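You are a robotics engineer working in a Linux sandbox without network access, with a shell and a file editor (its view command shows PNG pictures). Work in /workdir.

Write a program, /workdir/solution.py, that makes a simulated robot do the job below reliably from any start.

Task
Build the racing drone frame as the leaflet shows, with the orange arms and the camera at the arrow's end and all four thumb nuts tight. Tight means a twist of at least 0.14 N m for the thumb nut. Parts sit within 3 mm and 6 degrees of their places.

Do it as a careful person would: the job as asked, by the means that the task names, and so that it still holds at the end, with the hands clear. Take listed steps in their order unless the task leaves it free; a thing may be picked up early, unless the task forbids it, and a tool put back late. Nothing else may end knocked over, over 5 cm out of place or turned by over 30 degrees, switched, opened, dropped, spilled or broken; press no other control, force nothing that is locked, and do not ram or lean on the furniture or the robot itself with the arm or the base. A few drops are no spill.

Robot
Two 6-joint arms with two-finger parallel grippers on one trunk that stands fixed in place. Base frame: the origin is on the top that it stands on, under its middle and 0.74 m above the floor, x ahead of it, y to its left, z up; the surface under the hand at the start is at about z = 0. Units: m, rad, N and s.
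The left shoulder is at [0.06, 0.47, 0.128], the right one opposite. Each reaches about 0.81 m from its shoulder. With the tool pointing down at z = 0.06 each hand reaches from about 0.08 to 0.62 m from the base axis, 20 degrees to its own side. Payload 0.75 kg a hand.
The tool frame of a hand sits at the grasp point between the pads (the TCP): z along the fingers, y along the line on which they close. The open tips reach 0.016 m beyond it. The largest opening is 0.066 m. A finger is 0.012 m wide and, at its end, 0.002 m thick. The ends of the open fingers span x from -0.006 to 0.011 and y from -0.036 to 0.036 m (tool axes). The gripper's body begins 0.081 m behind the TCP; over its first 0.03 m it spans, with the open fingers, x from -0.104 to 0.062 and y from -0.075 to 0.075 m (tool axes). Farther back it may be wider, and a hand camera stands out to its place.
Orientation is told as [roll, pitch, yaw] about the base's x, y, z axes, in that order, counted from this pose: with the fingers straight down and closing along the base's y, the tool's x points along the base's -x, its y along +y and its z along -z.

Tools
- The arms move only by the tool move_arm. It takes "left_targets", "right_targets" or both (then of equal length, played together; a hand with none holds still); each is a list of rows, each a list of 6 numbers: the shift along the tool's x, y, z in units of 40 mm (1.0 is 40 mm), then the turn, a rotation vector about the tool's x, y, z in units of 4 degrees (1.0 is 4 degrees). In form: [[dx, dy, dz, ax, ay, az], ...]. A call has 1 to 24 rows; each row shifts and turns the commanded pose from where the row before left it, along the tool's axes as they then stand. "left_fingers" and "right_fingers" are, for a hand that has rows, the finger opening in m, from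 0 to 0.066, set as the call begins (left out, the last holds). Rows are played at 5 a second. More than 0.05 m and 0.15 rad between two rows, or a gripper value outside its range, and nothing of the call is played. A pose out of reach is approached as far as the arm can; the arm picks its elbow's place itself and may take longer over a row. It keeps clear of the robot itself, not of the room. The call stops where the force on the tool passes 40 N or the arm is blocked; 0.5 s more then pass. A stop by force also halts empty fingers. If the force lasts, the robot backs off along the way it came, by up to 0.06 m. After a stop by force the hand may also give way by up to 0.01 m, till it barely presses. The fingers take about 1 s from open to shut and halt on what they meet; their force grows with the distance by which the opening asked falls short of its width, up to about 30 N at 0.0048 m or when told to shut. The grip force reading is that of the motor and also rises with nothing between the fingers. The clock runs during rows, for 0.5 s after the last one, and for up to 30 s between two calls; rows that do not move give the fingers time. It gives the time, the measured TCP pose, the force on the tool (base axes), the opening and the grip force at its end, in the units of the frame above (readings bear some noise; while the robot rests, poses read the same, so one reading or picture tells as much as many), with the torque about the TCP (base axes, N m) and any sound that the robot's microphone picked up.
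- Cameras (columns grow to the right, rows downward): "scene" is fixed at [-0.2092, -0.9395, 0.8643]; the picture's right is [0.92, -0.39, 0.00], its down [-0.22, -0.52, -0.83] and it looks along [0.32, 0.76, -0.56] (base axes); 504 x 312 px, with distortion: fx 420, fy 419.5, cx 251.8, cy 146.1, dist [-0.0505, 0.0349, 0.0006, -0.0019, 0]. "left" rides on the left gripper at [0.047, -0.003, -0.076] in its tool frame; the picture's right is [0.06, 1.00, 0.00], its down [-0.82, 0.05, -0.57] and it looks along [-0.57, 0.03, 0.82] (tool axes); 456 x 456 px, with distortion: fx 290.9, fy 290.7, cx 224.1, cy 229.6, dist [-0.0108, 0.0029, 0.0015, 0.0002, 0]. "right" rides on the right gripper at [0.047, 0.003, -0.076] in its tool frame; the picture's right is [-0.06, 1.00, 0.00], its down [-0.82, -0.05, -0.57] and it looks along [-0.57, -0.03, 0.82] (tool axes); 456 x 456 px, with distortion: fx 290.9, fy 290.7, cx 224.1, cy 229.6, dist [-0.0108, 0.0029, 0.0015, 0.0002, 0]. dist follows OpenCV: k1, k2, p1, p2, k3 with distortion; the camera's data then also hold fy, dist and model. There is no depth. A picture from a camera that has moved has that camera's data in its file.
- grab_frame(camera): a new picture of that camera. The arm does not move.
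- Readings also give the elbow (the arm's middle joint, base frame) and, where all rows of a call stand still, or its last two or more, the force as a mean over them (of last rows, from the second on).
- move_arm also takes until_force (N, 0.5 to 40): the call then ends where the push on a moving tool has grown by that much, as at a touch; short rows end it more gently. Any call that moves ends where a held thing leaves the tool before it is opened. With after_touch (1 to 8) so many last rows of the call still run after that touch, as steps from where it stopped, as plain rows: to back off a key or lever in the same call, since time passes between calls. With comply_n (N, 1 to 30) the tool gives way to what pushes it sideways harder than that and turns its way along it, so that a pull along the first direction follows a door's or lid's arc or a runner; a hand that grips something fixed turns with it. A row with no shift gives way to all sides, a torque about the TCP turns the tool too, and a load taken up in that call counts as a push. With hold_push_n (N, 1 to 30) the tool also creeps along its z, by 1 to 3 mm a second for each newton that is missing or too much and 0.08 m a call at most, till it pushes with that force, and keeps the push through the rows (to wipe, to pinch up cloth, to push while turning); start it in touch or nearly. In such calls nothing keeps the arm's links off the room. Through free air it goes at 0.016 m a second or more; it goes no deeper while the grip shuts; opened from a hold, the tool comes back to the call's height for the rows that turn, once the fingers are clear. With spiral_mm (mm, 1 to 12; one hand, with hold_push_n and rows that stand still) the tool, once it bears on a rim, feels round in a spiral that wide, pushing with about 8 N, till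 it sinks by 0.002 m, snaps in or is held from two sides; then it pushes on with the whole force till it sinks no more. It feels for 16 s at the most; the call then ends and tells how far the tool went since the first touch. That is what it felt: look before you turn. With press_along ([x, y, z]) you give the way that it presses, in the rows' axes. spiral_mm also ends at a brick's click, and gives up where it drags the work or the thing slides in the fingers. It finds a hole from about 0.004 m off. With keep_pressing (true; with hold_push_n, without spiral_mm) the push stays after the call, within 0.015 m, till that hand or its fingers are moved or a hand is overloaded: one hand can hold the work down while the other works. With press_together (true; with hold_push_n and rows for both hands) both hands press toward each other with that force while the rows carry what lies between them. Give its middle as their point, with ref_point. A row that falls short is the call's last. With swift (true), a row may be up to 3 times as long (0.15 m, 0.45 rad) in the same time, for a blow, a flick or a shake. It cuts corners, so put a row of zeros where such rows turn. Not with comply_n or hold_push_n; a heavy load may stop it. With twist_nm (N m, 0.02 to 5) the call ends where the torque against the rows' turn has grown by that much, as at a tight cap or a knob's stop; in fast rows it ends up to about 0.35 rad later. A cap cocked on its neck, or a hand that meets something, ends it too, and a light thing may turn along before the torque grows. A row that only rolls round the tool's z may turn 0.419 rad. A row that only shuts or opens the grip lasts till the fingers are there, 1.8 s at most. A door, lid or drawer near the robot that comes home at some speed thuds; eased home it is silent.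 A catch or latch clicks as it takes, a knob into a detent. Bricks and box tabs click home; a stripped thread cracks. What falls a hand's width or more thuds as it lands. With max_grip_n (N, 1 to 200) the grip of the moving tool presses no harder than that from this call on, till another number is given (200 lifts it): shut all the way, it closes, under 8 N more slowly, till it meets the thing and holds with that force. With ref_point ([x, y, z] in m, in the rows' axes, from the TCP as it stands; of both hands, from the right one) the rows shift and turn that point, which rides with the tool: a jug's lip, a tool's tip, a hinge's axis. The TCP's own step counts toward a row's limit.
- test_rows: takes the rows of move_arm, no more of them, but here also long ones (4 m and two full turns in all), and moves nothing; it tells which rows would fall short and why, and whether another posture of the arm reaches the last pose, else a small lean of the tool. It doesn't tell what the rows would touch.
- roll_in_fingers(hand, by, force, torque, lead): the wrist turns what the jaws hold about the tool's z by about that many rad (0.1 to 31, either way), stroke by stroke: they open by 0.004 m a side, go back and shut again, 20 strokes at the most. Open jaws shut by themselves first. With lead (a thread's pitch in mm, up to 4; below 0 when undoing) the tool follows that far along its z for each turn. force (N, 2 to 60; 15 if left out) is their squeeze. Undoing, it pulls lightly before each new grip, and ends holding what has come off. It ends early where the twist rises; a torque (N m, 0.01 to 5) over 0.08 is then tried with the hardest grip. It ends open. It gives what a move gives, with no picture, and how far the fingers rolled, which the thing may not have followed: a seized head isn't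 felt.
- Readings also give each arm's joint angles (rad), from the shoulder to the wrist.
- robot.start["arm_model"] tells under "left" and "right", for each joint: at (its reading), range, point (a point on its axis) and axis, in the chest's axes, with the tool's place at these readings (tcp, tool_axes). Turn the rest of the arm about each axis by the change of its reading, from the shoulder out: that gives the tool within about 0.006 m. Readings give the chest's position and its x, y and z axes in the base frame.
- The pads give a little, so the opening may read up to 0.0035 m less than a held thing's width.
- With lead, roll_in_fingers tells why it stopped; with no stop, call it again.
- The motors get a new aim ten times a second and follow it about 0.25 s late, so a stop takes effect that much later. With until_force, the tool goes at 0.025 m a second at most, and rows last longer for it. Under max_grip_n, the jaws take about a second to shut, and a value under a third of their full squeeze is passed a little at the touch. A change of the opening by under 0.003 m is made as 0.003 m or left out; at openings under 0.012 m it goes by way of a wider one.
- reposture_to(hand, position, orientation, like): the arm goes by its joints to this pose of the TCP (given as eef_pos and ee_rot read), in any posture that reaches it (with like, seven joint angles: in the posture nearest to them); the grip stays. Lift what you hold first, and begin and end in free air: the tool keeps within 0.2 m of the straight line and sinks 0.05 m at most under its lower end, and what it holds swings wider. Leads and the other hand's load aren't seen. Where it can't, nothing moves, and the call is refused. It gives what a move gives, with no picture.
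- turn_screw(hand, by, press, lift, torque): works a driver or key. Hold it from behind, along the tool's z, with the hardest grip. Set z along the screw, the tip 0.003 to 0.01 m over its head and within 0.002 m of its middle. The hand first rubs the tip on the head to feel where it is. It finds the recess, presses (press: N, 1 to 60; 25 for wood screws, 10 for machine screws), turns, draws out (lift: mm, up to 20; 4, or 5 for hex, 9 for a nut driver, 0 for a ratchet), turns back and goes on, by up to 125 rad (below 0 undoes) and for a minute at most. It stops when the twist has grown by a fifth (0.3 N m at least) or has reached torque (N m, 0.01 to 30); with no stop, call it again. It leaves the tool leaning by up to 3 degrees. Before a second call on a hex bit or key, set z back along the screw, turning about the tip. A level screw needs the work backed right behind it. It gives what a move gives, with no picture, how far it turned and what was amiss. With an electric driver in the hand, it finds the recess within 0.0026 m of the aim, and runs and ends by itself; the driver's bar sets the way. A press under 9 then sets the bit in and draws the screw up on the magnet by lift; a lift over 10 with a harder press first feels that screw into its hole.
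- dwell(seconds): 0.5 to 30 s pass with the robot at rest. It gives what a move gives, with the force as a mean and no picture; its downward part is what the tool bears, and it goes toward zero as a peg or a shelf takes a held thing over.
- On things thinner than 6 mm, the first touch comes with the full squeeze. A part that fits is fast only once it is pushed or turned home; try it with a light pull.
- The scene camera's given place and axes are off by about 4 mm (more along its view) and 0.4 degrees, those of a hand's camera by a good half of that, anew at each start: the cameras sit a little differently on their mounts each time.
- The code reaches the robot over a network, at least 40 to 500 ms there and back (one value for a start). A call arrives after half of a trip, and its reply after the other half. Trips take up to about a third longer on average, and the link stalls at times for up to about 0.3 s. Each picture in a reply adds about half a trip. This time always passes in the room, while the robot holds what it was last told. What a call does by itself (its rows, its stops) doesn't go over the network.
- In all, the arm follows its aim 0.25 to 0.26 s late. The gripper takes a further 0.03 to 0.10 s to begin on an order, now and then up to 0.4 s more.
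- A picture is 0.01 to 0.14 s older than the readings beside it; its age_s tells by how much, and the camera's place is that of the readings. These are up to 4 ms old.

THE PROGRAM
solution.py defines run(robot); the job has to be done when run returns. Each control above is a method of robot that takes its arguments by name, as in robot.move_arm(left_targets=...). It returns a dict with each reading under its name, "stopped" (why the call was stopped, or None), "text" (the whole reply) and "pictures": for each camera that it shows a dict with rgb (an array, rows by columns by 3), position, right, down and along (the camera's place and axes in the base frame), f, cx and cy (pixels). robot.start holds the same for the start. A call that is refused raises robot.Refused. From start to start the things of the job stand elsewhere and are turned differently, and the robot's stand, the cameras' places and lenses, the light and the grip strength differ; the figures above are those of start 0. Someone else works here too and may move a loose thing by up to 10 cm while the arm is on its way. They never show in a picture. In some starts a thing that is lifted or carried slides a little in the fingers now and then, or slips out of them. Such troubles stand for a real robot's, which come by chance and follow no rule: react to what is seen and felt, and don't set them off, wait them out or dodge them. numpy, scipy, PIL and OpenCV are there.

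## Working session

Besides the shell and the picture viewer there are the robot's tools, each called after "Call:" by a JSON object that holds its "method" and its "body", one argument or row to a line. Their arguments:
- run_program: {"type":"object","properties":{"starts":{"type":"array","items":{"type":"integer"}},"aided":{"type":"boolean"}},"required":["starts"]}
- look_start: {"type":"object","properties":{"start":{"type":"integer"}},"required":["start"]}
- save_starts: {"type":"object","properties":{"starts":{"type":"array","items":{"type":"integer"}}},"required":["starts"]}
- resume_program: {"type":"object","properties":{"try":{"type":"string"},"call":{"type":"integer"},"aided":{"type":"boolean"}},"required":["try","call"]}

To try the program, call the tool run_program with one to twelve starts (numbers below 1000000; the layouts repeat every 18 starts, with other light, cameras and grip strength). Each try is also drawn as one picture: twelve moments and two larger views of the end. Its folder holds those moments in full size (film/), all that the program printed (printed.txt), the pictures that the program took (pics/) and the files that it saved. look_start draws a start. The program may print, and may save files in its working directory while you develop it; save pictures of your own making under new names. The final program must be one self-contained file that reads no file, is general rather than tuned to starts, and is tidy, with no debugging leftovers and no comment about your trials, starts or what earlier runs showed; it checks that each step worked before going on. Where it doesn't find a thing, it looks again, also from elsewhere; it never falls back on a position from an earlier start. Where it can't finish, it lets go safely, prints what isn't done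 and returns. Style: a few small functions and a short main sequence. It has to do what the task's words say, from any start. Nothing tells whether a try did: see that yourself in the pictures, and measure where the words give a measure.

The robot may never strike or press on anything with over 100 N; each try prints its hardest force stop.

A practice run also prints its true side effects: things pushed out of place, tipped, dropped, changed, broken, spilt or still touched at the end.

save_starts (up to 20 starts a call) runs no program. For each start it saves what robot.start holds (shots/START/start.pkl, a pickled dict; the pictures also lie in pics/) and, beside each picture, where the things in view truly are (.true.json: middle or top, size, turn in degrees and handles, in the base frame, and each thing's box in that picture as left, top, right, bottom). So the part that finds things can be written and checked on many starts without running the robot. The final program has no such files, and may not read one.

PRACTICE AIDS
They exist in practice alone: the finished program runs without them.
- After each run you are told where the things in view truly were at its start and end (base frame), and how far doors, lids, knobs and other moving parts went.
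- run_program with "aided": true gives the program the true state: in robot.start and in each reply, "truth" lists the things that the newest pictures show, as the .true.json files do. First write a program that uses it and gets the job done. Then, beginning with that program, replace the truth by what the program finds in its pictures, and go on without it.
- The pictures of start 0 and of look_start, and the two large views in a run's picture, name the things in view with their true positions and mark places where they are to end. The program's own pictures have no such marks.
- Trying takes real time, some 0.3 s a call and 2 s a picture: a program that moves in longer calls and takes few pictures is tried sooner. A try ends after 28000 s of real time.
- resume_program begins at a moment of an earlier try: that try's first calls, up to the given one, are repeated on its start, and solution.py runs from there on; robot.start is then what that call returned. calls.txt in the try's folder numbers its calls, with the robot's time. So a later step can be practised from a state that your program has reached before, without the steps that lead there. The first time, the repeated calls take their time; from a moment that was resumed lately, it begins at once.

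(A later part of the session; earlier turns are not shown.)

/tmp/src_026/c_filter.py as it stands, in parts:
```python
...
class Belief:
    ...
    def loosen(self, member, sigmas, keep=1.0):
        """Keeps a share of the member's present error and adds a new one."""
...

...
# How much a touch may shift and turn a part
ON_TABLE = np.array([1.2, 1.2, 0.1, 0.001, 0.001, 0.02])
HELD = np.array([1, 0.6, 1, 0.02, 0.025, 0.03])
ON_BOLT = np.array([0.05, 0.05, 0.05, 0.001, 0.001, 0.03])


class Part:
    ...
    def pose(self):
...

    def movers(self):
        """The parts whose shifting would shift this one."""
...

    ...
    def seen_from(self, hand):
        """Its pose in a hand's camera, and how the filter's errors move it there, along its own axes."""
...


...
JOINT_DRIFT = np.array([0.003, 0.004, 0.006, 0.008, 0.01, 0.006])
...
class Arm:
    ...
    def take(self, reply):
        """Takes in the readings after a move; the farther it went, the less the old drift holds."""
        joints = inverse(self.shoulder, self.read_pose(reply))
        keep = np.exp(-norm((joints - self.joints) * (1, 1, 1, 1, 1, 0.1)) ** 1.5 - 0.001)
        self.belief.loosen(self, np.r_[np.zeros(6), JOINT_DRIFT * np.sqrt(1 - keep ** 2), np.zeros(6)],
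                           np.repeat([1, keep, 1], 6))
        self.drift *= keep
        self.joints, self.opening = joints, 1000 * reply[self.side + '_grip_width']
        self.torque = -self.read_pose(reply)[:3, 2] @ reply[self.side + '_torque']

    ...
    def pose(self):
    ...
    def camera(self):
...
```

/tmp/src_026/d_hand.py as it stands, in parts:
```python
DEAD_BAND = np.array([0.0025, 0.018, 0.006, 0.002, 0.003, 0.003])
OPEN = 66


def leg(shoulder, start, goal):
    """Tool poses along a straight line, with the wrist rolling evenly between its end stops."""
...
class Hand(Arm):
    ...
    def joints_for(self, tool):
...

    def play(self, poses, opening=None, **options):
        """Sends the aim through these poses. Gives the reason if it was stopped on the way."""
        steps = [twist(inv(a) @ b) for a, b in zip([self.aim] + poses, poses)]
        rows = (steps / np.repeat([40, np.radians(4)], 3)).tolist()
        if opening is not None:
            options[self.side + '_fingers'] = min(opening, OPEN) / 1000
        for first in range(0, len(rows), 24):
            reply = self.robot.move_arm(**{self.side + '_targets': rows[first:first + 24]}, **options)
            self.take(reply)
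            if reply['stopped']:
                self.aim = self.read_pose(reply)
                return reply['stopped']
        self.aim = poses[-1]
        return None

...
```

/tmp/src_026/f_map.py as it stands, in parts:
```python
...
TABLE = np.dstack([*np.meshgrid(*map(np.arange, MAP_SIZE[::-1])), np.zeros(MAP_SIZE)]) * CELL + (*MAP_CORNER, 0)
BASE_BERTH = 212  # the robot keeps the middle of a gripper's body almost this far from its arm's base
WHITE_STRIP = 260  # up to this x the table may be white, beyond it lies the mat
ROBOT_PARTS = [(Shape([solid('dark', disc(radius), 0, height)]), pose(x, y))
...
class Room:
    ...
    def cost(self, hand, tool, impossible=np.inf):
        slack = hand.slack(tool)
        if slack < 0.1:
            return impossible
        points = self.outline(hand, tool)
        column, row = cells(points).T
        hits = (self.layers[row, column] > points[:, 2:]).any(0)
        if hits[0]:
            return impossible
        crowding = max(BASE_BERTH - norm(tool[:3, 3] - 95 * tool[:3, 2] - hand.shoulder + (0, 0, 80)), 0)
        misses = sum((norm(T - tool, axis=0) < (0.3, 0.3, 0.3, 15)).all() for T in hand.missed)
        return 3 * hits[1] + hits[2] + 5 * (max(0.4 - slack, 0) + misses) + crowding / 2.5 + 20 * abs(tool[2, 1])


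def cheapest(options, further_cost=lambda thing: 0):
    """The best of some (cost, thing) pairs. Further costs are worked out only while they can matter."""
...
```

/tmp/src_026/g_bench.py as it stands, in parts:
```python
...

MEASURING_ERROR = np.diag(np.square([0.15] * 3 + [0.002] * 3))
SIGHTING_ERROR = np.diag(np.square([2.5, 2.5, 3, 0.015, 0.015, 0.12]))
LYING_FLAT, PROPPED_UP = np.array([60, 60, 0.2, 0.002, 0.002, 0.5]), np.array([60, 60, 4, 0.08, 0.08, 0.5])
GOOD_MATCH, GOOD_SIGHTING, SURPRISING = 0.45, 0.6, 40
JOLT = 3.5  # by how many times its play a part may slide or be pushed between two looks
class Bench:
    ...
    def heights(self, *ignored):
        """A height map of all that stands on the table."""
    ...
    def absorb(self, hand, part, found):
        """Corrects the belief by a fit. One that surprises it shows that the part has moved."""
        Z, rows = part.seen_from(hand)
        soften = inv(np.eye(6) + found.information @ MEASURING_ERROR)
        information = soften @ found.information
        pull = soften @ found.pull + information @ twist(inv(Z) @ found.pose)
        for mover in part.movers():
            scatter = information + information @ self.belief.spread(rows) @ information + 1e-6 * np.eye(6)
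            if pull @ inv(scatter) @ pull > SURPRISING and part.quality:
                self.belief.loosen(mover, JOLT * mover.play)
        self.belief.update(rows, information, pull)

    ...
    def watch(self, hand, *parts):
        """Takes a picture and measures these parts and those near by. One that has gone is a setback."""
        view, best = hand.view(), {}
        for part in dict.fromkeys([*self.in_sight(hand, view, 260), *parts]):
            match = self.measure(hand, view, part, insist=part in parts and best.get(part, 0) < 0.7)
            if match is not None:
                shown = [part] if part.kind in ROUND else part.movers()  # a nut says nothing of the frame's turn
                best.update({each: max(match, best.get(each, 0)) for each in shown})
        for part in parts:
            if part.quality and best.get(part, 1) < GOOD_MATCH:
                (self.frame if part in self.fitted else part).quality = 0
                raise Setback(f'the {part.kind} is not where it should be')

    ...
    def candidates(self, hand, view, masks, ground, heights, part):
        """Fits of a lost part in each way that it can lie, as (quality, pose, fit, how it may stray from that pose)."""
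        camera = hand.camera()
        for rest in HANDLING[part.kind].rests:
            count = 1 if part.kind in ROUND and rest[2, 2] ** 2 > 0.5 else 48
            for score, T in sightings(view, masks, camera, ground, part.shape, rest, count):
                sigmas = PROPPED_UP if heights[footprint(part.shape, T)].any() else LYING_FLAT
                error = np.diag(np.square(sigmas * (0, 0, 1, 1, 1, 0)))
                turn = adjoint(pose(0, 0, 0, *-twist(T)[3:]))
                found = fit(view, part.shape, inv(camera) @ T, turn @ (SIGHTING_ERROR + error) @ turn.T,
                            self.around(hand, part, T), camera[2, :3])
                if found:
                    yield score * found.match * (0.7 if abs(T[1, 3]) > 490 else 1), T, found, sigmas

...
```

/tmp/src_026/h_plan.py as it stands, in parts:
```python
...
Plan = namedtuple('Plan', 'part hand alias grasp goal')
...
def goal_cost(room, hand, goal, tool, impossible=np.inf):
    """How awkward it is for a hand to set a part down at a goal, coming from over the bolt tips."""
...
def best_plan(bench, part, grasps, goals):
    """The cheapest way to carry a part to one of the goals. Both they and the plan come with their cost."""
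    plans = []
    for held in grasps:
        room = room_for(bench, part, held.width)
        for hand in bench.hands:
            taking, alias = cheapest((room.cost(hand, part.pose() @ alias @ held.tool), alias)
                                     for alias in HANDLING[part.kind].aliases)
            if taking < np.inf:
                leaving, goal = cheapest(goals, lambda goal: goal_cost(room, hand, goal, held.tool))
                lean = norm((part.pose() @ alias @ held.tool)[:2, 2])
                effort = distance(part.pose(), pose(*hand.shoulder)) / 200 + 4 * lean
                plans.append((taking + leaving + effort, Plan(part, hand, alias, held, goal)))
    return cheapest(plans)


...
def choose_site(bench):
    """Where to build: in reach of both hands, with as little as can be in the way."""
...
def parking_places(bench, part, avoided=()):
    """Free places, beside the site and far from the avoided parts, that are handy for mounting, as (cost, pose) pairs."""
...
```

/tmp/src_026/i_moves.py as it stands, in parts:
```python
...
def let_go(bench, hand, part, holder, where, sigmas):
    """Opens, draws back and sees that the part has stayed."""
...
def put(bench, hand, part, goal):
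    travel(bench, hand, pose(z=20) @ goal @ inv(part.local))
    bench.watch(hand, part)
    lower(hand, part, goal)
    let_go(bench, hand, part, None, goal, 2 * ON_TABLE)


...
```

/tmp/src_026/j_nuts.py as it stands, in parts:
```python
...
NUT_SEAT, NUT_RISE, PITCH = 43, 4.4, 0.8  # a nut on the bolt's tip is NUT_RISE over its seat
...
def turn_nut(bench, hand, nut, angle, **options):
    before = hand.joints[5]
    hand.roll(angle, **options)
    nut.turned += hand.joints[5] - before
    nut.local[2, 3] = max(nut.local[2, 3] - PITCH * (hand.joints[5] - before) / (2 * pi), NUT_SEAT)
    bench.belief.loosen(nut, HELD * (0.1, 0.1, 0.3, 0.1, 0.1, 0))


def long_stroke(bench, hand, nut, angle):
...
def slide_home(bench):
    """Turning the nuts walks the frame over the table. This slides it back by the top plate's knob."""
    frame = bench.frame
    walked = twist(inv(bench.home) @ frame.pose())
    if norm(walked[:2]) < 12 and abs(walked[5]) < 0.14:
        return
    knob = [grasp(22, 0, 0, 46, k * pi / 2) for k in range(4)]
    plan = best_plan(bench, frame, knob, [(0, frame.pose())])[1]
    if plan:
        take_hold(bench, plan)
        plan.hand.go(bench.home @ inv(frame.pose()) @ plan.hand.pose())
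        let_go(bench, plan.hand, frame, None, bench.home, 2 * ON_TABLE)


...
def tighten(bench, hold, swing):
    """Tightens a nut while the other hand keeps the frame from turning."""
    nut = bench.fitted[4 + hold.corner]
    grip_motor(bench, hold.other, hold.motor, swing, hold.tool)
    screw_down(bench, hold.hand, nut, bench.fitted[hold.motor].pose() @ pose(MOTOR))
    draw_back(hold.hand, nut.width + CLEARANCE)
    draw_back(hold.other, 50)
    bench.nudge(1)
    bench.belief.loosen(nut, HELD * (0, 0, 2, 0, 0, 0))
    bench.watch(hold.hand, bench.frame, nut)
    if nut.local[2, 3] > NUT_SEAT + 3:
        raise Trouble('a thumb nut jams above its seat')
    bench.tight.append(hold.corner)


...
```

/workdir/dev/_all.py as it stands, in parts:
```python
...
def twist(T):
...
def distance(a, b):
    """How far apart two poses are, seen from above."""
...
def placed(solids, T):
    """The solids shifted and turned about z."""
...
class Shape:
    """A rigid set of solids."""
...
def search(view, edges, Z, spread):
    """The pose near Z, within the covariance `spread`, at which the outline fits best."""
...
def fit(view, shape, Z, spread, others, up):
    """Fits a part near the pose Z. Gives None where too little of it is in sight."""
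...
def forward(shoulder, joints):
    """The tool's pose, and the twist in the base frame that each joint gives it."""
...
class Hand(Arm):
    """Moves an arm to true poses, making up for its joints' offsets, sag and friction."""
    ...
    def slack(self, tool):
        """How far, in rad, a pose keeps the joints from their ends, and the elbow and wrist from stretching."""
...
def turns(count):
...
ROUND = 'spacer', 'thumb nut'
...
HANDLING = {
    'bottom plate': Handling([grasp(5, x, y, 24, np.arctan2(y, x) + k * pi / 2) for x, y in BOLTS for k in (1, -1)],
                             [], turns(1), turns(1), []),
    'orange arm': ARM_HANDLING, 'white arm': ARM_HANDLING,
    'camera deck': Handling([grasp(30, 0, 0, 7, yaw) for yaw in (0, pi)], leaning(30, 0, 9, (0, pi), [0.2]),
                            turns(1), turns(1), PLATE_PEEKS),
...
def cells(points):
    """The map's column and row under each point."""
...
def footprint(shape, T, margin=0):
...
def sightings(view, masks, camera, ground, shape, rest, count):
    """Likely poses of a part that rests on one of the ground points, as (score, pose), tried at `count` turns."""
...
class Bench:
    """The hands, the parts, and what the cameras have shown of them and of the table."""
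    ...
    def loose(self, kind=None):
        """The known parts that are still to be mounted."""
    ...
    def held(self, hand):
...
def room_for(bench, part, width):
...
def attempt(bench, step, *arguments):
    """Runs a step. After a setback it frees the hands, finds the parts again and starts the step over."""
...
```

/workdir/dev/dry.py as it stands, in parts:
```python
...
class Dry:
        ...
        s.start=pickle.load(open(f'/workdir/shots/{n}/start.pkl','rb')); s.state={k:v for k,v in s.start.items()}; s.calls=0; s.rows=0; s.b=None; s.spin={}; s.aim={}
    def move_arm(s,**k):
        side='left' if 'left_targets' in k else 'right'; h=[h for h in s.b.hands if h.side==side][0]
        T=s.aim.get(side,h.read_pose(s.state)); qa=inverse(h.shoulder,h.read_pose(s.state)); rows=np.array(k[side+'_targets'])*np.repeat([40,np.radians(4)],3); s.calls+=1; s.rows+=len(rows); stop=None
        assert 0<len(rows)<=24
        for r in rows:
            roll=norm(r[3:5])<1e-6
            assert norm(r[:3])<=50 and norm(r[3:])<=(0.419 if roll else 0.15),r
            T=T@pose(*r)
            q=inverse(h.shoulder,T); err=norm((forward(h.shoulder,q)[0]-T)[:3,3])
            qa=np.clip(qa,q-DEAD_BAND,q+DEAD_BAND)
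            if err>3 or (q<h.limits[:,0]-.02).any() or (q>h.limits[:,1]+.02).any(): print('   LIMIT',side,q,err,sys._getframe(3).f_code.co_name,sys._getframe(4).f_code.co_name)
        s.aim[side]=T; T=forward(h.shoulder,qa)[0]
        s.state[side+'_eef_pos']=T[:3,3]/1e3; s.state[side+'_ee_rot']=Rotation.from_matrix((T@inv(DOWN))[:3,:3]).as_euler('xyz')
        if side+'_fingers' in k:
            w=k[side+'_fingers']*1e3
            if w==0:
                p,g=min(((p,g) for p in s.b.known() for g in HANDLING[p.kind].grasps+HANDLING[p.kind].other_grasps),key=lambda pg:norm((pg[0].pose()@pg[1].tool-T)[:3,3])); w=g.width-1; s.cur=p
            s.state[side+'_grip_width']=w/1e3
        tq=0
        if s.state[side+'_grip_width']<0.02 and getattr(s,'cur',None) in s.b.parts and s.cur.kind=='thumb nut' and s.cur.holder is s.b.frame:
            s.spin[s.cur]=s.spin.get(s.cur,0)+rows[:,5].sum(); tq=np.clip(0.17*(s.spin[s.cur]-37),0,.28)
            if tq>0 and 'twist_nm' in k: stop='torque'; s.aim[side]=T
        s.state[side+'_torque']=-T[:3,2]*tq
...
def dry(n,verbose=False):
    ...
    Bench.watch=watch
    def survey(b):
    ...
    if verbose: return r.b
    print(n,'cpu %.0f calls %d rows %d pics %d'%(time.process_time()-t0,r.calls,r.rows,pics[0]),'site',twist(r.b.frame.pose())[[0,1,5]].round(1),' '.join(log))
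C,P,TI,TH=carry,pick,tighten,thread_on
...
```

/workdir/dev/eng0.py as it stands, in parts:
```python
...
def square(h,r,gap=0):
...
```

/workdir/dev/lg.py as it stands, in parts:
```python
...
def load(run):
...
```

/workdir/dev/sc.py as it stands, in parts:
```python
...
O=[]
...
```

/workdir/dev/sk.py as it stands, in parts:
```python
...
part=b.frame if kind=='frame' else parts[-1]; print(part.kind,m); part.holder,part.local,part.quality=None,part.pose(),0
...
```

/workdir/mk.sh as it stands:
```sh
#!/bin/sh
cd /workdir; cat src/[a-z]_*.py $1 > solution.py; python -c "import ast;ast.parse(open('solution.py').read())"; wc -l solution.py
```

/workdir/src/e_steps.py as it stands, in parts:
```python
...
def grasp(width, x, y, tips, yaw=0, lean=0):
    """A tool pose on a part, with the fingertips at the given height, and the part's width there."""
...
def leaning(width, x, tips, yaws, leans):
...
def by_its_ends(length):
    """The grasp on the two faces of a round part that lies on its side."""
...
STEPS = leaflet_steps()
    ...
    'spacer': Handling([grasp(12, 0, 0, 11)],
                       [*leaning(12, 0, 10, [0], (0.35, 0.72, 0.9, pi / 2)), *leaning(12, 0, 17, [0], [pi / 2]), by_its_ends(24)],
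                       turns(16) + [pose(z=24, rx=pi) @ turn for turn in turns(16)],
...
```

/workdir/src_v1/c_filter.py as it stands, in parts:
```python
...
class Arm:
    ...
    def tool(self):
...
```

```bash
cd /workdir; python - <<'EOF'
import re
def sub(f,a,b):
    s=open('src/'+f).read(); assert s.count(a)==1,(f,a,s.count(a)); open('src/'+f,'w').write(s.replace(a,b))
sub('c_filter.py',"""ON_TABLE = np.array([1.2, 1.2, 0.1, 0.001, 0.001, 0.02])
HELD = np.array([1, 0.6, 1, 0.02, 0.025, 0.03])
ON_BOLT = np.array([0.05, 0.05, 0.05, 0.001, 0.001, 0.03])
""","""ON_TABLE = np.array([1.2, 1.2, 0, 0, 0, 0.02])
SET_DOWN = np.array([2.4, 2.4, 0.2, 0.002, 0.002, 0.04])
HELD = np.array([1, 0.6, 1, 0.02, 0.025, 0.03])
ON_BOLT = np.array([0, 0, 0, 0, 0, 0.03])
""")
sub('c_filter.py',"self.belief.loosen(self, np.r_[np.zeros(6), JOINT_DRIFT * np.sqrt(1 - keep ** 2), np.zeros(6)],\n                           np.repeat([1, keep, 1], 6))",
 "self.belief.loosen(self, np.pad(JOINT_DRIFT, 6) * np.sqrt(1 - keep ** 2), np.repeat([1, keep, 1], 6))")
sub('i_moves.py',"let_go(bench, hand, part, None, goal, 2 * ON_TABLE)","let_go(bench, hand, part, None, goal, SET_DOWN)")
sub('j_nuts.py',"bench.home, 2 * ON_TABLE)","bench.home, SET_DOWN)")
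sub('j_nuts.py',"""    nut.turned += hand.joints[5] - before
    nut.local[2, 3] = max(nut.local[2, 3] - PITCH * (hand.joints[5] - before) / (2 * pi), NUT_SEAT)
    bench.belief.loosen(nut, HELD * (0.1, 0.1, 0.3, 0.1, 0.1, 0))
""","""    nut.turned += hand.joints[5] - before
    drop = PITCH * (hand.joints[5] - before) / (2 * pi)
    nut.local[2, 3] = max(nut.local[2, 3] - drop, NUT_SEAT)
    bench.belief.loosen(nut, (0, 0, drop / 3, 0, 0, 0))
""")
sub('j_nuts.py',"bench.belief.loosen(nut, HELD * (0, 0, 2, 0, 0, 0))","bench.belief.loosen(nut, (0, 0, 2, 0, 0, 0))")
sub('g_bench.py',"MEASURING_ERROR = np.diag(np.square([0.15] * 3 + [0.002] * 3))\n",
"""MEASURING_ERROR = np.diag(np.square([0.18, 0.18, 0.4, 0.006, 0.006, 0.003]))
MOUNTED_ARM_ERROR = np.diag(np.square([0.5, 0.5, 2, 0.03, 0.02, 0.006]))  # such an arm is seldom seen whole
""")
sub('g_bench.py','''        """Corrects the belief by a fit. One that surprises it shows that the part has moved."""
        Z, rows = part.seen_from(hand)
        soften = inv(np.eye(6) + found.information @ MEASURING_ERROR)
''','''        """Corrects the belief by a fit. One that surprises it shows that the part has moved or the arm has given."""
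        Z, rows = part.seen_from(hand)
        soften = inv(np.eye(6) + found.information @ (MOUNTED_ARM_ERROR if part in self.fitted[:4] else MEASURING_ERROR))
''')
sub('g_bench.py',"""        for mover in part.movers():
            scatter""","""        for member, jolt in [(mover, JOLT * mover.play) for mover in part.movers()] + [(hand, np.pad(JOINT_DRIFT, 6))]:
            scatter""")
sub('g_bench.py',"self.belief.loosen(mover, JOLT * mover.play)","self.belief.loosen(member, jolt)")
sub('g_bench.py',"""            if part.quality and best.get(part, 1) < GOOD_MATCH:
                (self.frame if part in self.fitted else part).quality = 0
""","""            witnesses = part.movers() if part in self.fitted else [part]
            if part.quality and max((best[each] for each in witnesses if each in best), default=1) < GOOD_MATCH:
                witnesses[-1].quality = 0
""")
sub('g_bench.py',"""        camera = hand.camera()
        for rest in HANDLING[part.kind].rests:
            count = 1 if part.kind in ROUND and rest[2, 2] ** 2 > 0.5 else 48
            for score, T in sightings(view, masks, camera, ground, part.shape, rest, count):
                sigmas = PROPPED_UP if heights[footprint(part.shape, T)].any() else LYING_FLAT
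""","""        camera, load = hand.camera(), [other for other in self.parts if other.holder is part]
        shape = Shape(part.shape.solids + [s for other in load for s in placed(other.shape.solids, other.local)])
        for rest in HANDLING[part.kind].rests:
            count = 1 if part.kind in ROUND and rest[2, 2] ** 2 > 0.5 else 48
            for score, T in sightings(view, masks, camera, ground, shape, rest, count) + [(1, part.pose())] * bool(load):
                sigmas = PROPPED_UP if heights[footprint(shape, T)].any() else LYING_FLAT
""")
sub('g_bench.py',"found = fit(view, part.shape, inv(camera) @ T, turn @","found = fit(view, shape, inv(camera) @ T, turn @")
EOF
cd dev; export OMP_NUM_THREADS=1 OPENBLAS_NUM_THREADS=1; timeout 560 python sk.py 026_start133 948 frame 955 1003 2>&1 | cut -c1-170; cat sc.py | head -30
```

```text
bottom plate 948
     cand of 2: 0.69 match 0.69 [200.5, 4.3, -2.7, 0.0, -0.0, -0.1]
     cand of 2: 0.50 match 0.70 [195.0, 3.0, 0.0, 0.0, 0.0, -0.1]
957 1.4s q 0.69 [198.21   3.28  -2.66   0.01  -0.01  -0.09] []
     cand of 2: 0.80 match 0.80 [198.2, 3.3, -2.7, 0.0, -0.0, -0.1]
     cand of 2: 0.59 match 0.80 [198.0, 3.0, 0.0, 0.0, 0.0, -0.1]
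960 1.4s q 0.80 [198.06   0.66  -2.66   0.01  -0.01  -0.09] []
     cand of 1: 0.80 match 0.80 [198.1, 0.7, -2.7, 0.0, -0.0, -0.1]
963 1.1s q 0.80 [199.97   3.96  -2.66   0.01  -0.01  -0.1 ] []
     cand of 2: 0.80 match 0.80 [200.0, 4.0, -2.7, 0.0, -0.0, -0.1]
     cand of 2: 0.62 match 0.80 [195.0, 3.0, 0.0, 0.0, 0.0, -0.1]
966 1.4s q 0.80 [198.07   2.97  -2.64   0.01  -0.01  -0.09] []
     cand of 1: 0.88 match 0.88 [198.1, 3.0, -2.6, 0.0, -0.0, -0.1]
969 0.9s q 0.88 [200.39   1.34  -2.64   0.01  -0.01  -0.09] []
     cand of 1: 0.75 match 0.75 [200.4, 1.3, -2.6, 0.0, -0.0, -0.1]
971 0.7s q 0.75 [194.01  -3.16  -2.58   0.01  -0.01  -0.09] []
     cand of 1: 0.94 match 0.94 [194.0, -3.2, -2.6, 0.0, -0.0, -0.1]
973 0.8s q 0.94 [198.85   2.95  -2.61   0.01  -0.01  -0.08] []
     cand of 1: 0.97 match 0.97 [198.9, 3.0, -2.6, 0.0, -0.0, -0.1]
975 0.7s q 0.97 [198.93   4.23  -2.6    0.01  -0.01  -0.1 ] []
     cand of 1: 0.85 match 0.85 [198.9, 4.2, -2.6, 0.0, -0.0, -0.1]
978 0.8s q 0.85 [199.77   2.19  -2.57   0.01  -0.01  -0.1 ] []
     cand of 1: 0.69 match 0.69 [199.8, 2.2, -2.6, 0.0, -0.0, -0.1]
980 0.8s q 0.69 [201.79   7.29  -2.52   0.    -0.01  -0.1 ] []
     cand of 1: 0.95 match 0.95 [201.8, 7.3, -2.5, 0.0, -0.0, -0.1]
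982 0.8s q 0.95 [201.87   5.46  -2.51   0.    -0.01  -0.14] []
     cand of 2: 0.83 match 0.83 [201.9, 5.5, -2.5, 0.0, -0.0, -0.1]
     cand of 2: 0.61 match 0.82 [198.0, 9.0, 0.0, 0.0, 0.0, -0.1]
985 1.2s q 0.83 [197.09  -0.97  -2.52   0.    -0.01  -0.1 ] []
     cand of 1: 0.93 match 0.93 [197.1, -1.0, -2.5, 0.0, -0.0, -0.1]
987 0.7s q 0.93 [198.72   0.01  -2.51   0.    -0.01  -0.09] []
     cand of 2: 0.73 match 0.73 [198.7, 0.0, -2.5, 0.0, -0.0, -0.1]
     cand of 2: 0.58 match 0.73 [198.0, 0.0, 0.0, 0.0, 0.0, -0.1]
990 1.2s q 0.73 [193.69  -3.23  -2.53   0.01  -0.01  -0.11] []
     cand of 1: 0.96 match 0.96 [193.7, -3.2, -2.5, 0.0, -0.0, -0.1]
992 0.7s q 0.96 [197.42  -2.11  -2.5    0.    -0.01  -0.12] []
     cand of 1: 0.72 match 0.72 [197.4, -2.1, -2.5, 0.0, -0.0, -0.1]
995 0.7s q 0.72 [191.43 -11.71  -2.51   0.01  -0.01  -0.11] []
997 0.6s q 0.00  []
     cand of 1: 0.70 match 0.70 [191.4, -11.7, -2.5, 0.0, -0.0, -0.1]
1000 0.7s q 0.70 [193.99   7.02  -2.51   0.    -0.01  -0.11] []
1002 0.6s q 0.00  []
from eng import *
import re
O=[]
for f in glob.glob('../runs/025_*/exp.pkl'): O+=pickle.load(open(f,'rb'))[0]
st,_=load('024_start129'); b=Bench(type('F',(),dict(start=st))()); H={h.side:h for h in b.hands}
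for h in b.hands: h.offset[:]=0; h.drift[:]=0
D=[]
for side,poses,text in O:
    if 'REFUSED' in text: continue
    m=re.search(r'row ([0-9, ]+)\(row (\d+): ([^;]*); short by ([0-9.]+) m and ([0-9.]+)',text)
    bad=set(map(int,m.group(1).replace(',',' ').split())) if m else set()
    if m and 'body' not in m.group(3): continue
    first=min(bad) if bad else 99
    for i,T in enumerate(poses):
        if i+1>first: break
        if i>=len(poses)-6 or i+1==first: D.append((side,T,i+1==first,float(m.group(4))*1e3 if i+1==first else 0,i+1==len(poses)))
if __name__=='__main__':
    print(len(D),sum(d[2] for d in D))
    import collections
    print(collections.Counter(re.search(r'\(row \d+: ([^;]*)',t).group(1) for _,_,t in O if '(row' in t))
    room=Room(relief(ROBOT_PARTS),30)
    c=collections.Counter((d[2],min(room.cost(H[d[0]],d[1],99)//1,99)>=99) for d in D); print(c)
    # near the shoulder / near the trunk
    im=np.full((700,1400,3),255,np.uint8)
    for side,T,bad,short,last in D:
        h=H[side]; P=room.outline(h,T); s=np.sign(h.shoulder[1])
        if T[2,3]<60:
            col=(255,0,0) if bad else (0,160,0)
            blocked=room.cost(h,T,99)>=99
            cv2.circle(im,(int(T[1,3]*s*1.0+150+700*blocked),int(650-T[0,3]*1.8)),2,col,-1)
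```

```bash
cd /workdir; python - <<'EOF'
def sub(f,a,b):
    s=open('src/'+f).read(); assert s.count(a)==1,(f,a,s.count(a)); open('src/'+f,'w').write(s.replace(a,b))
sub('g_bench.py',"""            for score, T in sightings(view, masks, camera, ground, shape, rest, count) + [(1, part.pose())] * bool(load):
""","""            places = sightings(view, masks, camera, ground, shape, rest, count)
            if load:  # a frame with arms is unmistakable, and most likely still where it was
                places = [(1, T) for _, T in places + [(0, part.pose())]]
            for score, T in places:
""")
EOF
cd dev; export OMP_NUM_THREADS=1 OPENBLAS_NUM_THREADS=1; python - <<'EOF'
from sc import *
import collections
print(O[0][2][:400]); print([t for _,_,t in O if 'body' in t][0][:600])
R=[]
for side,T,bad,short,last in D:
    h=H[side]; d=norm(T[:3,3]-95*T[:3,2]-h.shoulder+(0,0,80)); R.append((d,bad,short))
R=np.array(R)
for lo in range(150,240,6):
    m=(R[:,0]>=lo)&(R[:,0]<lo+6); print(lo,int(m.sum()),int(R[m,1].sum()),end=' | ')
EOF
echo; grep -n "test_rows" -B12 -A6 ../runs/025_start127/solution.py | tail -40 | cut -c1-170; cat lie2.py
```

```text
every row is in reach
right hand would fall short: row 12, 13, 14, 15, 16 (row 12: the arm would meet the robot's body; short by 0.047 m and 0.227 rad; no clear posture reaches the last pose from here)
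150 27 26 | 156 46 46 | 162 54 49 | 168 56 39 | 174 84 59 | 180 110 53 | 186 116 40 | 192 118 23 | 198 125 17 | 204 108 8 | 210 112 3 | 216 149 4 | 222 165 4 | 228 156 0 | 234 160 0 | 
1677-        h=b.hands[n%2]; s=np.sign(h.shoulder[1])
1678-        if n%4<2: r,a=rng.uniform(90,260),rng.uniform(-1.5,0.6); x,y=60+r*np.cos(a),s*(470+r*np.sin(a))
1679-        else: x,y=rng.uniform(70,220),rng.uniform(-130,200)*s
1680-        lean=rng.choice([0,0,0.35,0.5,0.8,0.9,1.5]); 
1681-        T=pose(x,y,rng.uniform(12,40),rz=rng.uniform(-pi,pi))@pose(ry=lean*rng.choice([-1,1]))@DOWN
1682-        if h.slack(T)<0.1: continue
1683-        up=aloft(h,T,190)
1684-        try: P=leg(h.shoulder,h.aim,up); Q=leg(h.shoulder,up,T)
1685-        except Exception: continue
1686-        P=[P[i] for i in np.unique(np.linspace(0,len(P)-1,12).round().astype(int))]
1687-        Q=[Q[i] for i in np.unique(np.linspace(0,len(Q)-1,8).round().astype(int))]
1688-        poses=P+Q; steps=[twist(inv(a)@c) for a,c in zip([h.aim]+poses,poses)]
1689:        try: r=robot.test_rows(**{h.side+'_targets':(steps/np.repeat([40,np.radians(4)],3)).tolist()})
1690-        except robot.Refused as e: r={'text':'REFUSED '+str(e)}
1691-        out.append((h.side,poses,r['text']))
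1692-def run(robot):
1693-    global DEAD_BAND
1694-    b=Bench(robot); rng=np.random.default_rng(int(abs(robot.start['left_eef_pos'][0])*1e4)); out=[]; tr=[]; t0=time.time()
1695-    for h in b.hands: h.offset[:]=0; h.drift[:]=0
from dry import *
st=pickle.load(open('/workdir/shots/17/start.pkl','rb')); b=Bench(type('F',(),dict(start=st))())
h=b.hands[1]; room=Room(b.heights(),23); print(h.limits.T)
for lean in (0.35,0.6,0.75,0.9):
  for sg in (1,-1):
    g=grasp(12,0,0,10,0,sg*lean); R=[]
    for al in turns(16):
        T=pose(177,-418)@al@g.tool; R.append((room.cost(h,T,99),h.slack(T),norm(T[:3,3]-95*T[:3,2]-h.shoulder+(0,0,80)),room.outline(h,T)[:,2].min(),*h.joints_for(T)))
    R=np.array(R); print(lean*sg,R[R[:,0].argmin()].round(2),R[R[:,2].argmax()].round(2))
```

```bash
cd /workdir; python - <<'EOF'
def sub(f,a,b):
    s=open('src/'+f).read(); assert s.count(a)==1,(f,a,s.count(a)); open('src/'+f,'w').write(s.replace(a,b))
sub('d_hand.py','''    def play(self, poses, opening=None, **options):
        """Sends the aim through these poses. Gives the reason if it was stopped on the way."""
        steps = [twist(inv(a) @ b) for a, b in zip([self.aim] + poses, poses)]
        rows = (steps / np.repeat([40, np.radians(4)], 3)).tolist()
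''','''    def crowding(self, tool):
        """How deep a pose brings the gripper's body into the berth around the arm's base."""
        return max(BASE_BERTH - norm(tool[:3, 3] - 95 * tool[:3, 2] - self.shoulder + (0, 0, 80)), 0)

    def targets(self, poses):
        steps = [twist(inv(a) @ b) for a, b in zip([self.aim] + poses, poses)]
        return (steps / np.repeat([40, np.radians(4)], 3)).tolist()

    def shies_from(self, tool):
        """Asks the robot whether it would stop short of a pose to keep clear of its own base."""
        if not self.crowding(tool):
            return False
        goal = forward(self.shoulder, self.joints_for(tool))[0]
        way = leg(self.shoulder, self.aim, pose(z=120) @ goal)
        poses = way[::len(way) // 20 + 1] + [way[-1], pose(z=40) @ goal, goal]
        return f' {len(poses)} (row' in self.robot.test_rows(**{self.side + '_targets': self.targets(poses)})['text']

    def play(self, poses, opening=None, **options):
        """Sends the aim through these poses. Gives the reason if it was stopped on the way."""
        rows = self.targets(poses)
''')
sub('d_hand.py',"OPEN = 66\n","OPEN = 66\nBASE_BERTH = 230  # the robot may refuse to bring the middle of a gripper's body nearer to its arm's base\n")
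sub('f_map.py',"BASE_BERTH = 212  # the robot keeps the middle of a gripper's body almost this far from its arm's base\n","")
sub('f_map.py',"        crowding = max(BASE_BERTH - norm(tool[:3, 3] - 95 * tool[:3, 2] - hand.shoulder + (0, 0, 80)), 0)\n","")
sub('f_map.py',"+ crowding / 2.5 +","+ hand.crowding(tool) / 8 +")
sub('h_plan.py',"""            taking, alias = cheapest((room.cost(hand, part.pose() @ alias @ held.tool), alias)
                                     for alias in HANDLING[part.kind].aliases)
            if taking < np.inf:
                leaving, goal = cheapest(goals, lambda goal: goal_cost(room, hand, goal, held.tool))
                lean = norm((part.pose() @ alias @ held.tool)[:2, 2])
                effort = distance(part.pose(), pose(*hand.shoulder)) / 200 + 4 * lean
                plans.append((taking + leaving + effort, Plan(part, hand, alias, held, goal)))
    return cheapest(plans)
""","""            takings = [(room.cost(hand, part.pose() @ alias @ held.tool), alias) for alias in HANDLING[part.kind].aliases]
            taking, alias = cheapest(takings)
            if taking < np.inf:
                leaving, goal = cheapest(goals, lambda goal: goal_cost(room, hand, goal, held.tool))
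                lean = norm((part.pose() @ alias @ held.tool)[:2, 2])
                effort = distance(part.pose(), pose(*hand.shoulder)) / 200 + 4 * lean
                plans += [(taking + leaving + effort, Plan(part, hand, alias, held, goal)) for taking, alias in takings]
    return cheapest(plans, lambda plan: np.inf if plan.hand.shies_from(part.pose() @ plan.alias @ plan.grasp.tool) else 0)
""")
sub('e_steps.py',"""[*leaning(12, 0, 10, [0], (0.35, 0.72, 0.9, pi / 2)), *leaning(12, 0, 17, [0], [pi / 2]), by_its_ends(24)],""",
"""[*leaning(12, 0, 10, [0], (0.35, 0.72, 0.9, pi / 2)), *leaning(12, 0, 17, [0], (0.35, 0.55, 0.72, pi / 2)),
                        by_its_ends(24)],""")
s=open('dev/dry.py').read()
s=s.replace("    def move_arm(s,**k):","""    def test_rows(s,**k):
        side='left' if 'left_targets' in k else 'right'; h=[h for h in s.b.hands if h.side==side][0]; T=h.aim; s.tests=getattr(s,'tests',0)+1
        rows=np.array(k[side+'_targets'])*np.repeat([40,np.radians(4)],3); assert len(rows)<=24
        for r in rows: T=T@pose(*r)
        return dict(text='hand would fall short: row %d (row 3: body)'%len(rows) if h.crowding(T)>BASE_BERTH-205 else 'every row is in reach')
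    def move_arm(s,**k):""")
s=s.replace("'site',twist","'tests',getattr(r,'tests',0),'site',twist")
open('dev/dry.py','w').write(s)
EOF
cd dev; export OMP_NUM_THREADS=1 OPENBLAS_NUM_THREADS=1; cat > lie3.py <<'EOF'
from dry import *
import sc
for side,poses,t in sc.O:
    if 'short' in t and (f' {len(poses)} (row' in t)!=('last pose' in t): print(len(poses),t[:260]); n=globals().get('n',0)+1
    if globals().get('n',0)>3: break
st,L=load('026_start124')
class F(Dry):
    def __init__(s): s.start=st; s.i=0
    def move_arm(s,**k): s.i+=1; assert L[s.i-1][0]=='move_arm'; return L[s.i-1][2]
    def grab_frame(s,**k): s.i+=1; assert L[s.i-1][0]=='grab_frame'; return L[s.i-1][2]
r=F(); b=r.b=Bench(r); survey(b); b.site=choose_site(b)
for p in b.loose():
    if min(distance(p.pose(),pose(*h.shoulder)) for h in b.hands)<200:
        for d in (0,-10):
            p.local=pose(d)@p.local; r.tests=0; G_=HANDLING[p.kind].grasps+HANDLING[p.kind].other_grasps
            c0,_=best_plan(b,p,HANDLING[p.kind].grasps,[(0,b.site@STEPS[5][1])]); t0=r.tests
            c,plan=best_plan(b,p,G_,parking_places(b,p)); T=plan and p.pose()@plan.alias@plan.grasp.tool
            print(p.kind,p.pose()[:2,3].round(),'direct',c0,t0,'park',c,r.tests,plan and ([i for i,g in enumerate(G_) if g is plan.grasp],T[:3,2].round(2),T[:3,3].round(),plan.hand.crowding(T)))
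EOF
python lie3.py
```

```text
16 right hand would fall short: row 9, 10, 11, 12, 13, 14 (row 9: joint 5 at its end (1 is at the shoulder); short by 0.015 m and 0.14 rad; another posture of the arm reaches the last pose)
16 left hand would fall short: row 12 (row 12: joint 5 at its end (1 is at the shoulder); short by 0.021 m and 0.052 rad; another posture of the arm reaches the last pose)
14 left hand would fall short: row 10 (row 10: joint 5 at its end (1 is at the shoulder); short by 0.003 m and 0.017 rad; another posture of the arm reaches the last pose)
16 right hand would fall short: row 10, 11, 12 (row 10: joint 5 at its end (1 is at the shoulder); short by 0.007 m and 0.105 rad; no clear posture reaches the last pose from here)
spacer [ 177. -419.] direct inf 0 park inf 18 None
spacer [ 167. -419.] direct inf 0 park inf 3 None
```

```bash
cd /workdir/dev; export OMP_NUM_THREADS=1 OPENBLAS_NUM_THREADS=1; cat > lie3.py <<'EOF'
from dry import *
import sc,re,collections
c=collections.Counter()
for side,poses,t in sc.O:
    m=re.search(r'row ([0-9, ]+)\(row',t)
    if m: rows=list(map(int,m.group(1).replace(',',' ').split())); c['body' in t,len(rows)>=6,len(rows)>6,rows[-1]==len(poses)]+=1
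print(c)
st,L=load('026_start124')
class F(Dry):
    def __init__(s): s.start=st; s.i=0
    def move_arm(s,**k): s.i+=1; assert L[s.i-1][0]=='move_arm'; return L[s.i-1][2]
    def grab_frame(s,**k): s.i+=1; assert L[s.i-1][0]=='grab_frame'; return L[s.i-1][2]
r=F(); b=r.b=Bench(r); survey(b); b.site=choose_site(b); h=b.hands[1]
p=min(b.loose(),key=lambda p:distance(p.pose(),pose(*h.shoulder))); room=room_for(b,p,12)
for tips in (10,17):
  for lean in (0,0.35,0.55,0.72,0.9,1.2,pi/2,-0.35,-0.55,-0.72,-0.9,-1.2,-pi/2):
    g=grasp(12,0,0,tips,0,lean); R=[]
    for al in turns(32):
        T=p.pose()@al@g.tool; R.append((room.cost(h,T,99),h.slack(T),BASE_BERTH-h.crowding(T),np.arctan2(*T[1::-1,2])))
    R=np.array(R); ok=R[R[:,0]<99]
    print(tips,round(lean,2),len(ok),ok[ok[:,2].argmax()].round(2) if len(ok) else '', 'free of joints',R[R[:,1]>0.1][:,2].max().round() if (R[:,1]>0.1).any() else '')
H=b.heights(p); im=cv2.applyColorMap(np.clip(H*5,0,255).astype(np.uint8),cv2.COLORMAP_JET)[:180,:200]; cv2.circle(im,tuple(map(int,cells(p.pose()[:3,3]))),2,(255,255,255),-1)
im=cv2.resize(im,None,fx=3,fy=3,interpolation=cv2.INTER_NEAREST); pic=cv2.resize(cv2.imread(glob.glob('/workdir/shots/16/pics/*scene.png')[0]),(872,540)); cv2.imwrite('m.png',np.hstack([im,pic]))
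EOF
python lie3.py
```

```text
Counter({(True, False, False, True): 475, (False, False, False, False): 37, (True, True, True, True): 22, (False, False, False, True): 13, (True, True, False, True): 13, (False, True, False, False): 3})
10 0 0  free of joints 147.0
10 0.35 7 [  7.57   0.5  177.4   -2.71] free of joints 177.0
10 0.55 9 [  5.68   0.61 192.55  -2.71] free of joints 193.0
10 0.72 0  free of joints 204.0
10 0.9 0  free of joints 214.0
10 1.2 0  free of joints 228.0
10 1.57 0  free of joints 230.0
10 -0.35 0  free of joints 175.0
10 -0.55 0  free of joints 186.0
10 -0.72 2 [  9.66   0.12 195.83  -2.12] free of joints 196.0
10 -0.9 3 [  9.32   0.12 198.47  -1.92] free of joints 198.0
10 -1.2 0  free of joints 54.0
10 -1.57 0  free of joints 100.0
17 0 0  free of joints 150.0
17 0.35 7 [  7.23   0.51 180.14  -2.71] free of joints 180.0
17 0.55 9 [  5.41   0.62 194.74  -2.71] free of joints 195.0
17 0.72 4 [  7.51   0.68 201.95  -2.32] free of joints 206.0
17 0.9 0  free of joints 216.0
17 1.2 0  free of joints 228.0
17 1.57 0  free of joints 230.0
17 -0.35 0  free of joints 178.0
17 -0.55 1 [  7.28   0.1  191.64  -2.32] free of joints 192.0
17 -0.72 2 [  9.41   0.13 197.6   -2.12] free of joints 198.0
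17 -0.9 3 [  9.13   0.13 199.72  -1.92] free of joints 200.0
17 -1.2 0  free of joints 
17 -1.57 0  free of joints 98.0
```

View /workdir/dev/m.png

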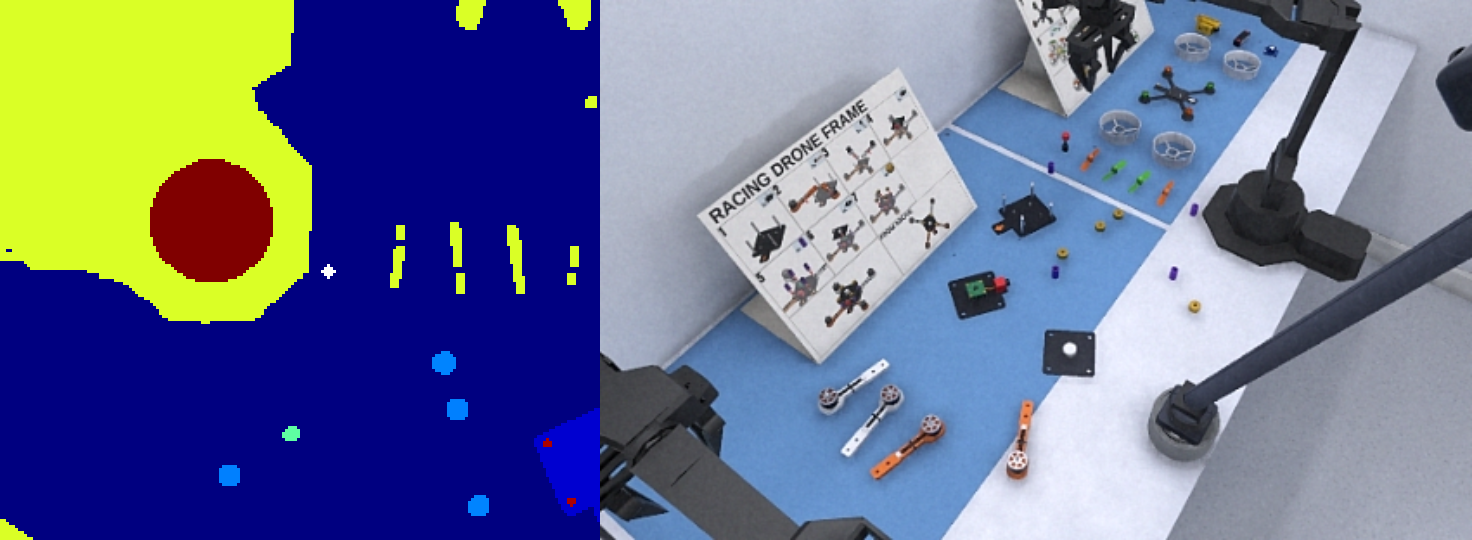

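```bash
cd /workdir; cat dev/wrap.py > /tmp/w.py; cat >> /tmp/w.py <<'EOF'
_sh=Hand.shies_from
def sh(s,tool):
    r=_sh(s,tool)
    if s.crowding(tool): print('test',round(BASE_BERTH-s.crowding(tool)),tool[:3,2].round(2),round(tool[2,3]),r,REC[0].log[-1][2]['text'][:150] if r else '')
    return r
Hand.shies_from=sh
def _run(robot):
    b=Bench(robot); survey(b); b.home=b.site=choose_site(b); h=b.hands[1]
    p=min(b.loose(),key=lambda p:distance(p.pose(),pose(*h.shoulder)))
    attempt(b,park,[p]); print(twist(p.pose())); rest(b,*b.hands)
EOF
./mk.sh /tmp/w.py
```

```text
1784 solution.py
```

Call:
{"method": "run_program", "body": {
  "starts": [124,16],
  "aided": true
}}

```text
start 124: the program ran to its end; ended at 165 s after 47 calls; force stops 0; side effects: none; picture: runs/027_start124/film.png
truly, at the start (base frame, m): bottom plate middle [0.445, -0.218, 0.025], turned 157.0 degrees; motor arm middle [0.19, 0.146, 0.021], turned 116.0 degrees; motor arm middle [0.319, 0.255, 0.021], turned -105.0 degrees; motor arm middle [0.39, 0.252, 0.021], turned -90.0 degrees; motor arm middle [0.455, 0.22, 0.021], turned 78.0 degrees; camera deck middle [0.401, -0.036, 0.011], turned -37.0 degrees; top plate middle [0.211, -0.02, 0.008], turned -60.0 degrees; spacer middle [0.176, -0.418, 0.012], turned -36.0 degrees; spacer middle [0.316, -0.14, 0.012], turned 153.0 degrees; spacer middle [0.468, -0.361, 0.012], turned 93.0 degrees; spacer middle [0.14, -0.256, 0.012], turned 77.0 degrees; thumb nut middle [0.079, -0.214, 0.007], turned -154.0 degrees; thumb nut middle [0.293, -0.329, 0.007], turned -129.0 degrees; thumb nut middle [0.329, -0.186, 0.007], turned -129.0 degrees; thumb nut middle [0.306, -0.282, 0.007], turned -104.0 degrees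; push-on propeller middle [0.303, -0.435, 0.008], turned -95.0 degrees
truly, at the end (base frame, m): bottom plate middle [0.445, -0.218, 0.025], turned 157.0 degrees; motor arm middle [0.19, 0.146, 0.021], turned 116.0 degrees; motor arm middle [0.319, 0.255, 0.021], turned -105.0 degrees; motor arm middle [0.39, 0.252, 0.021], turned -90.0 degrees; motor arm middle [0.455, 0.22, 0.021], turned 78.0 degrees; camera deck middle [0.401, -0.036, 0.011], turned -37.0 degrees; top plate middle [0.211, -0.02, 0.008], turned -60.0 degrees; spacer middle [0.225, -0.126, 0.012], turned -27.0 degrees; spacer middle [0.316, -0.14, 0.012], turned 153.0 degrees; spacer middle [0.468, -0.361, 0.012], turned 93.0 degrees; spacer middle [0.14, -0.256, 0.012], turned 77.0 degrees; thumb nut middle [0.079, -0.214, 0.007], turned -154.0 degrees; thumb nut middle [0.293, -0.329, 0.007], turned -129.0 degrees; thumb nut middle [0.329, -0.186, 0.007], turned -129.0 degrees; thumb nut middle [0.306, -0.282, 0.007], turned -104.0 degrees; push-on propeller middle [0.245, -0.435, 0.008], turned -84.0 degrees
test 194 [-0.49 -0.18 -0.85] 31 False 
[ 221.59 -125.94    0.01    0.     -0.     -0.  ]
calls 47 pics 15 real 193 cpu 88

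start 16: the program ran to its end; ended at 288 s after 161 calls; force stops 0; side effects: none; picture: runs/027_start16/film.png
truly, at the start (base frame, m): bottom plate middle [0.445, -0.218, 0.025], turned 157.0 degrees; motor arm middle [0.19, 0.146, 0.021], turned 116.0 degrees; motor arm middle [0.319, 0.255, 0.021], turned -105.0 degrees; motor arm middle [0.39, 0.252, 0.021], turned -90.0 degrees; motor arm middle [0.455, 0.22, 0.021], turned 78.0 degrees; camera deck middle [0.401, -0.036, 0.011], turned -37.0 degrees; top plate middle [0.211, -0.02, 0.008], turned -60.0 degrees; spacer middle [0.176, -0.418, 0.012], turned -36.0 degrees; spacer middle [0.316, -0.14, 0.012], turned 153.0 degrees; spacer middle [0.468, -0.361, 0.012], turned 93.0 degrees; spacer middle [0.14, -0.256, 0.012], turned 77.0 degrees; thumb nut middle [0.079, -0.214, 0.007], turned -154.0 degrees; thumb nut middle [0.293, -0.329, 0.007], turned -129.0 degrees; thumb nut middle [0.329, -0.186, 0.007], turned -129.0 degrees; thumb nut middle [0.306, -0.282, 0.007], turned -104.0 degrees; video antenna middle [0.48, -0.435, 0.023], turned -90.0 degrees
truly, at the end (base frame, m): bottom plate middle [0.445, -0.218, 0.025], turned 157.0 degrees; motor arm middle [0.19, 0.146, 0.021], turned 116.0 degrees; motor arm middle [0.319, 0.255, 0.021], turned -105.0 degrees; motor arm middle [0.39, 0.252, 0.021], turned -90.0 degrees; motor arm middle [0.455, 0.22, 0.021], turned 78.0 degrees; camera deck middle [0.401, -0.036, 0.011], turned -37.0 degrees; top plate middle [0.211, -0.02, 0.008], turned -60.0 degrees; spacer middle [0.176, -0.418, 0.012], turned -36.0 degrees; spacer middle [0.316, -0.14, 0.012], turned 153.0 degrees; spacer middle [0.468, -0.361, 0.012],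 turned 93.0 degrees; spacer middle [0.14, -0.256, 0.012], turned 77.0 degrees; thumb nut middle [0.079, -0.214, 0.007], turned -154.0 degrees; thumb nut middle [0.293, -0.329, 0.007], turned -129.0 degrees; thumb nut middle [0.329, -0.186, 0.007], turned -129.0 degrees; thumb nut middle [0.306, -0.282, 0.007], turned -104.0 degrees; push-on propeller middle [0.245, -0.435, 0.008], turned -84.0 degrees
test 195 [-0.45 -0.27 -0.85] 31 False 
Trying again: the fingers do not get to their place.
test 195 [-0.45 -0.27 -0.85] 31 False 
Trying again: the fingers do not get to their place.
test 194 [-0.52 -0.08 -0.85] 31 False 
Trying again: the fingers do not get to their place.
test 191 [-0.33 -0.41 -0.85] 31 False 
Trying again: the fingers do not get to their place.
test 201 [-0.41 -0.51 -0.75] 30 False 
Trying again: the fingers do not get to their place.
test 186 [-0.5   0.16 -0.85] 31 False 
Trying again: the fingers do not get to their place.
test 178 [-0.22 -0.26 -0.94] 32 False 
Trying again: the fingers do not get to their place.
test 195 [-0.46 -0.24 -0.85] 31 False 
Trying again: the fingers do not get to their place.
Traceback (most recent call last):
  File "solution.py", line 1772, in run
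    try: _run(robot)
         ~~~~^^^^^^^
  File "solution.py", line 1784, in _run
    attempt(b,park,[p]); print(twist(p.pose())); rest(b,*b.hands)
    ~~~~~~~^^^^^^^^^^^^
  File "solution.py", line 1606, in attempt
    raise Trouble('too many setbacks')
<run_path>.Trouble: too many setbacks
calls 161 pics 26 real 274 cpu 111
```

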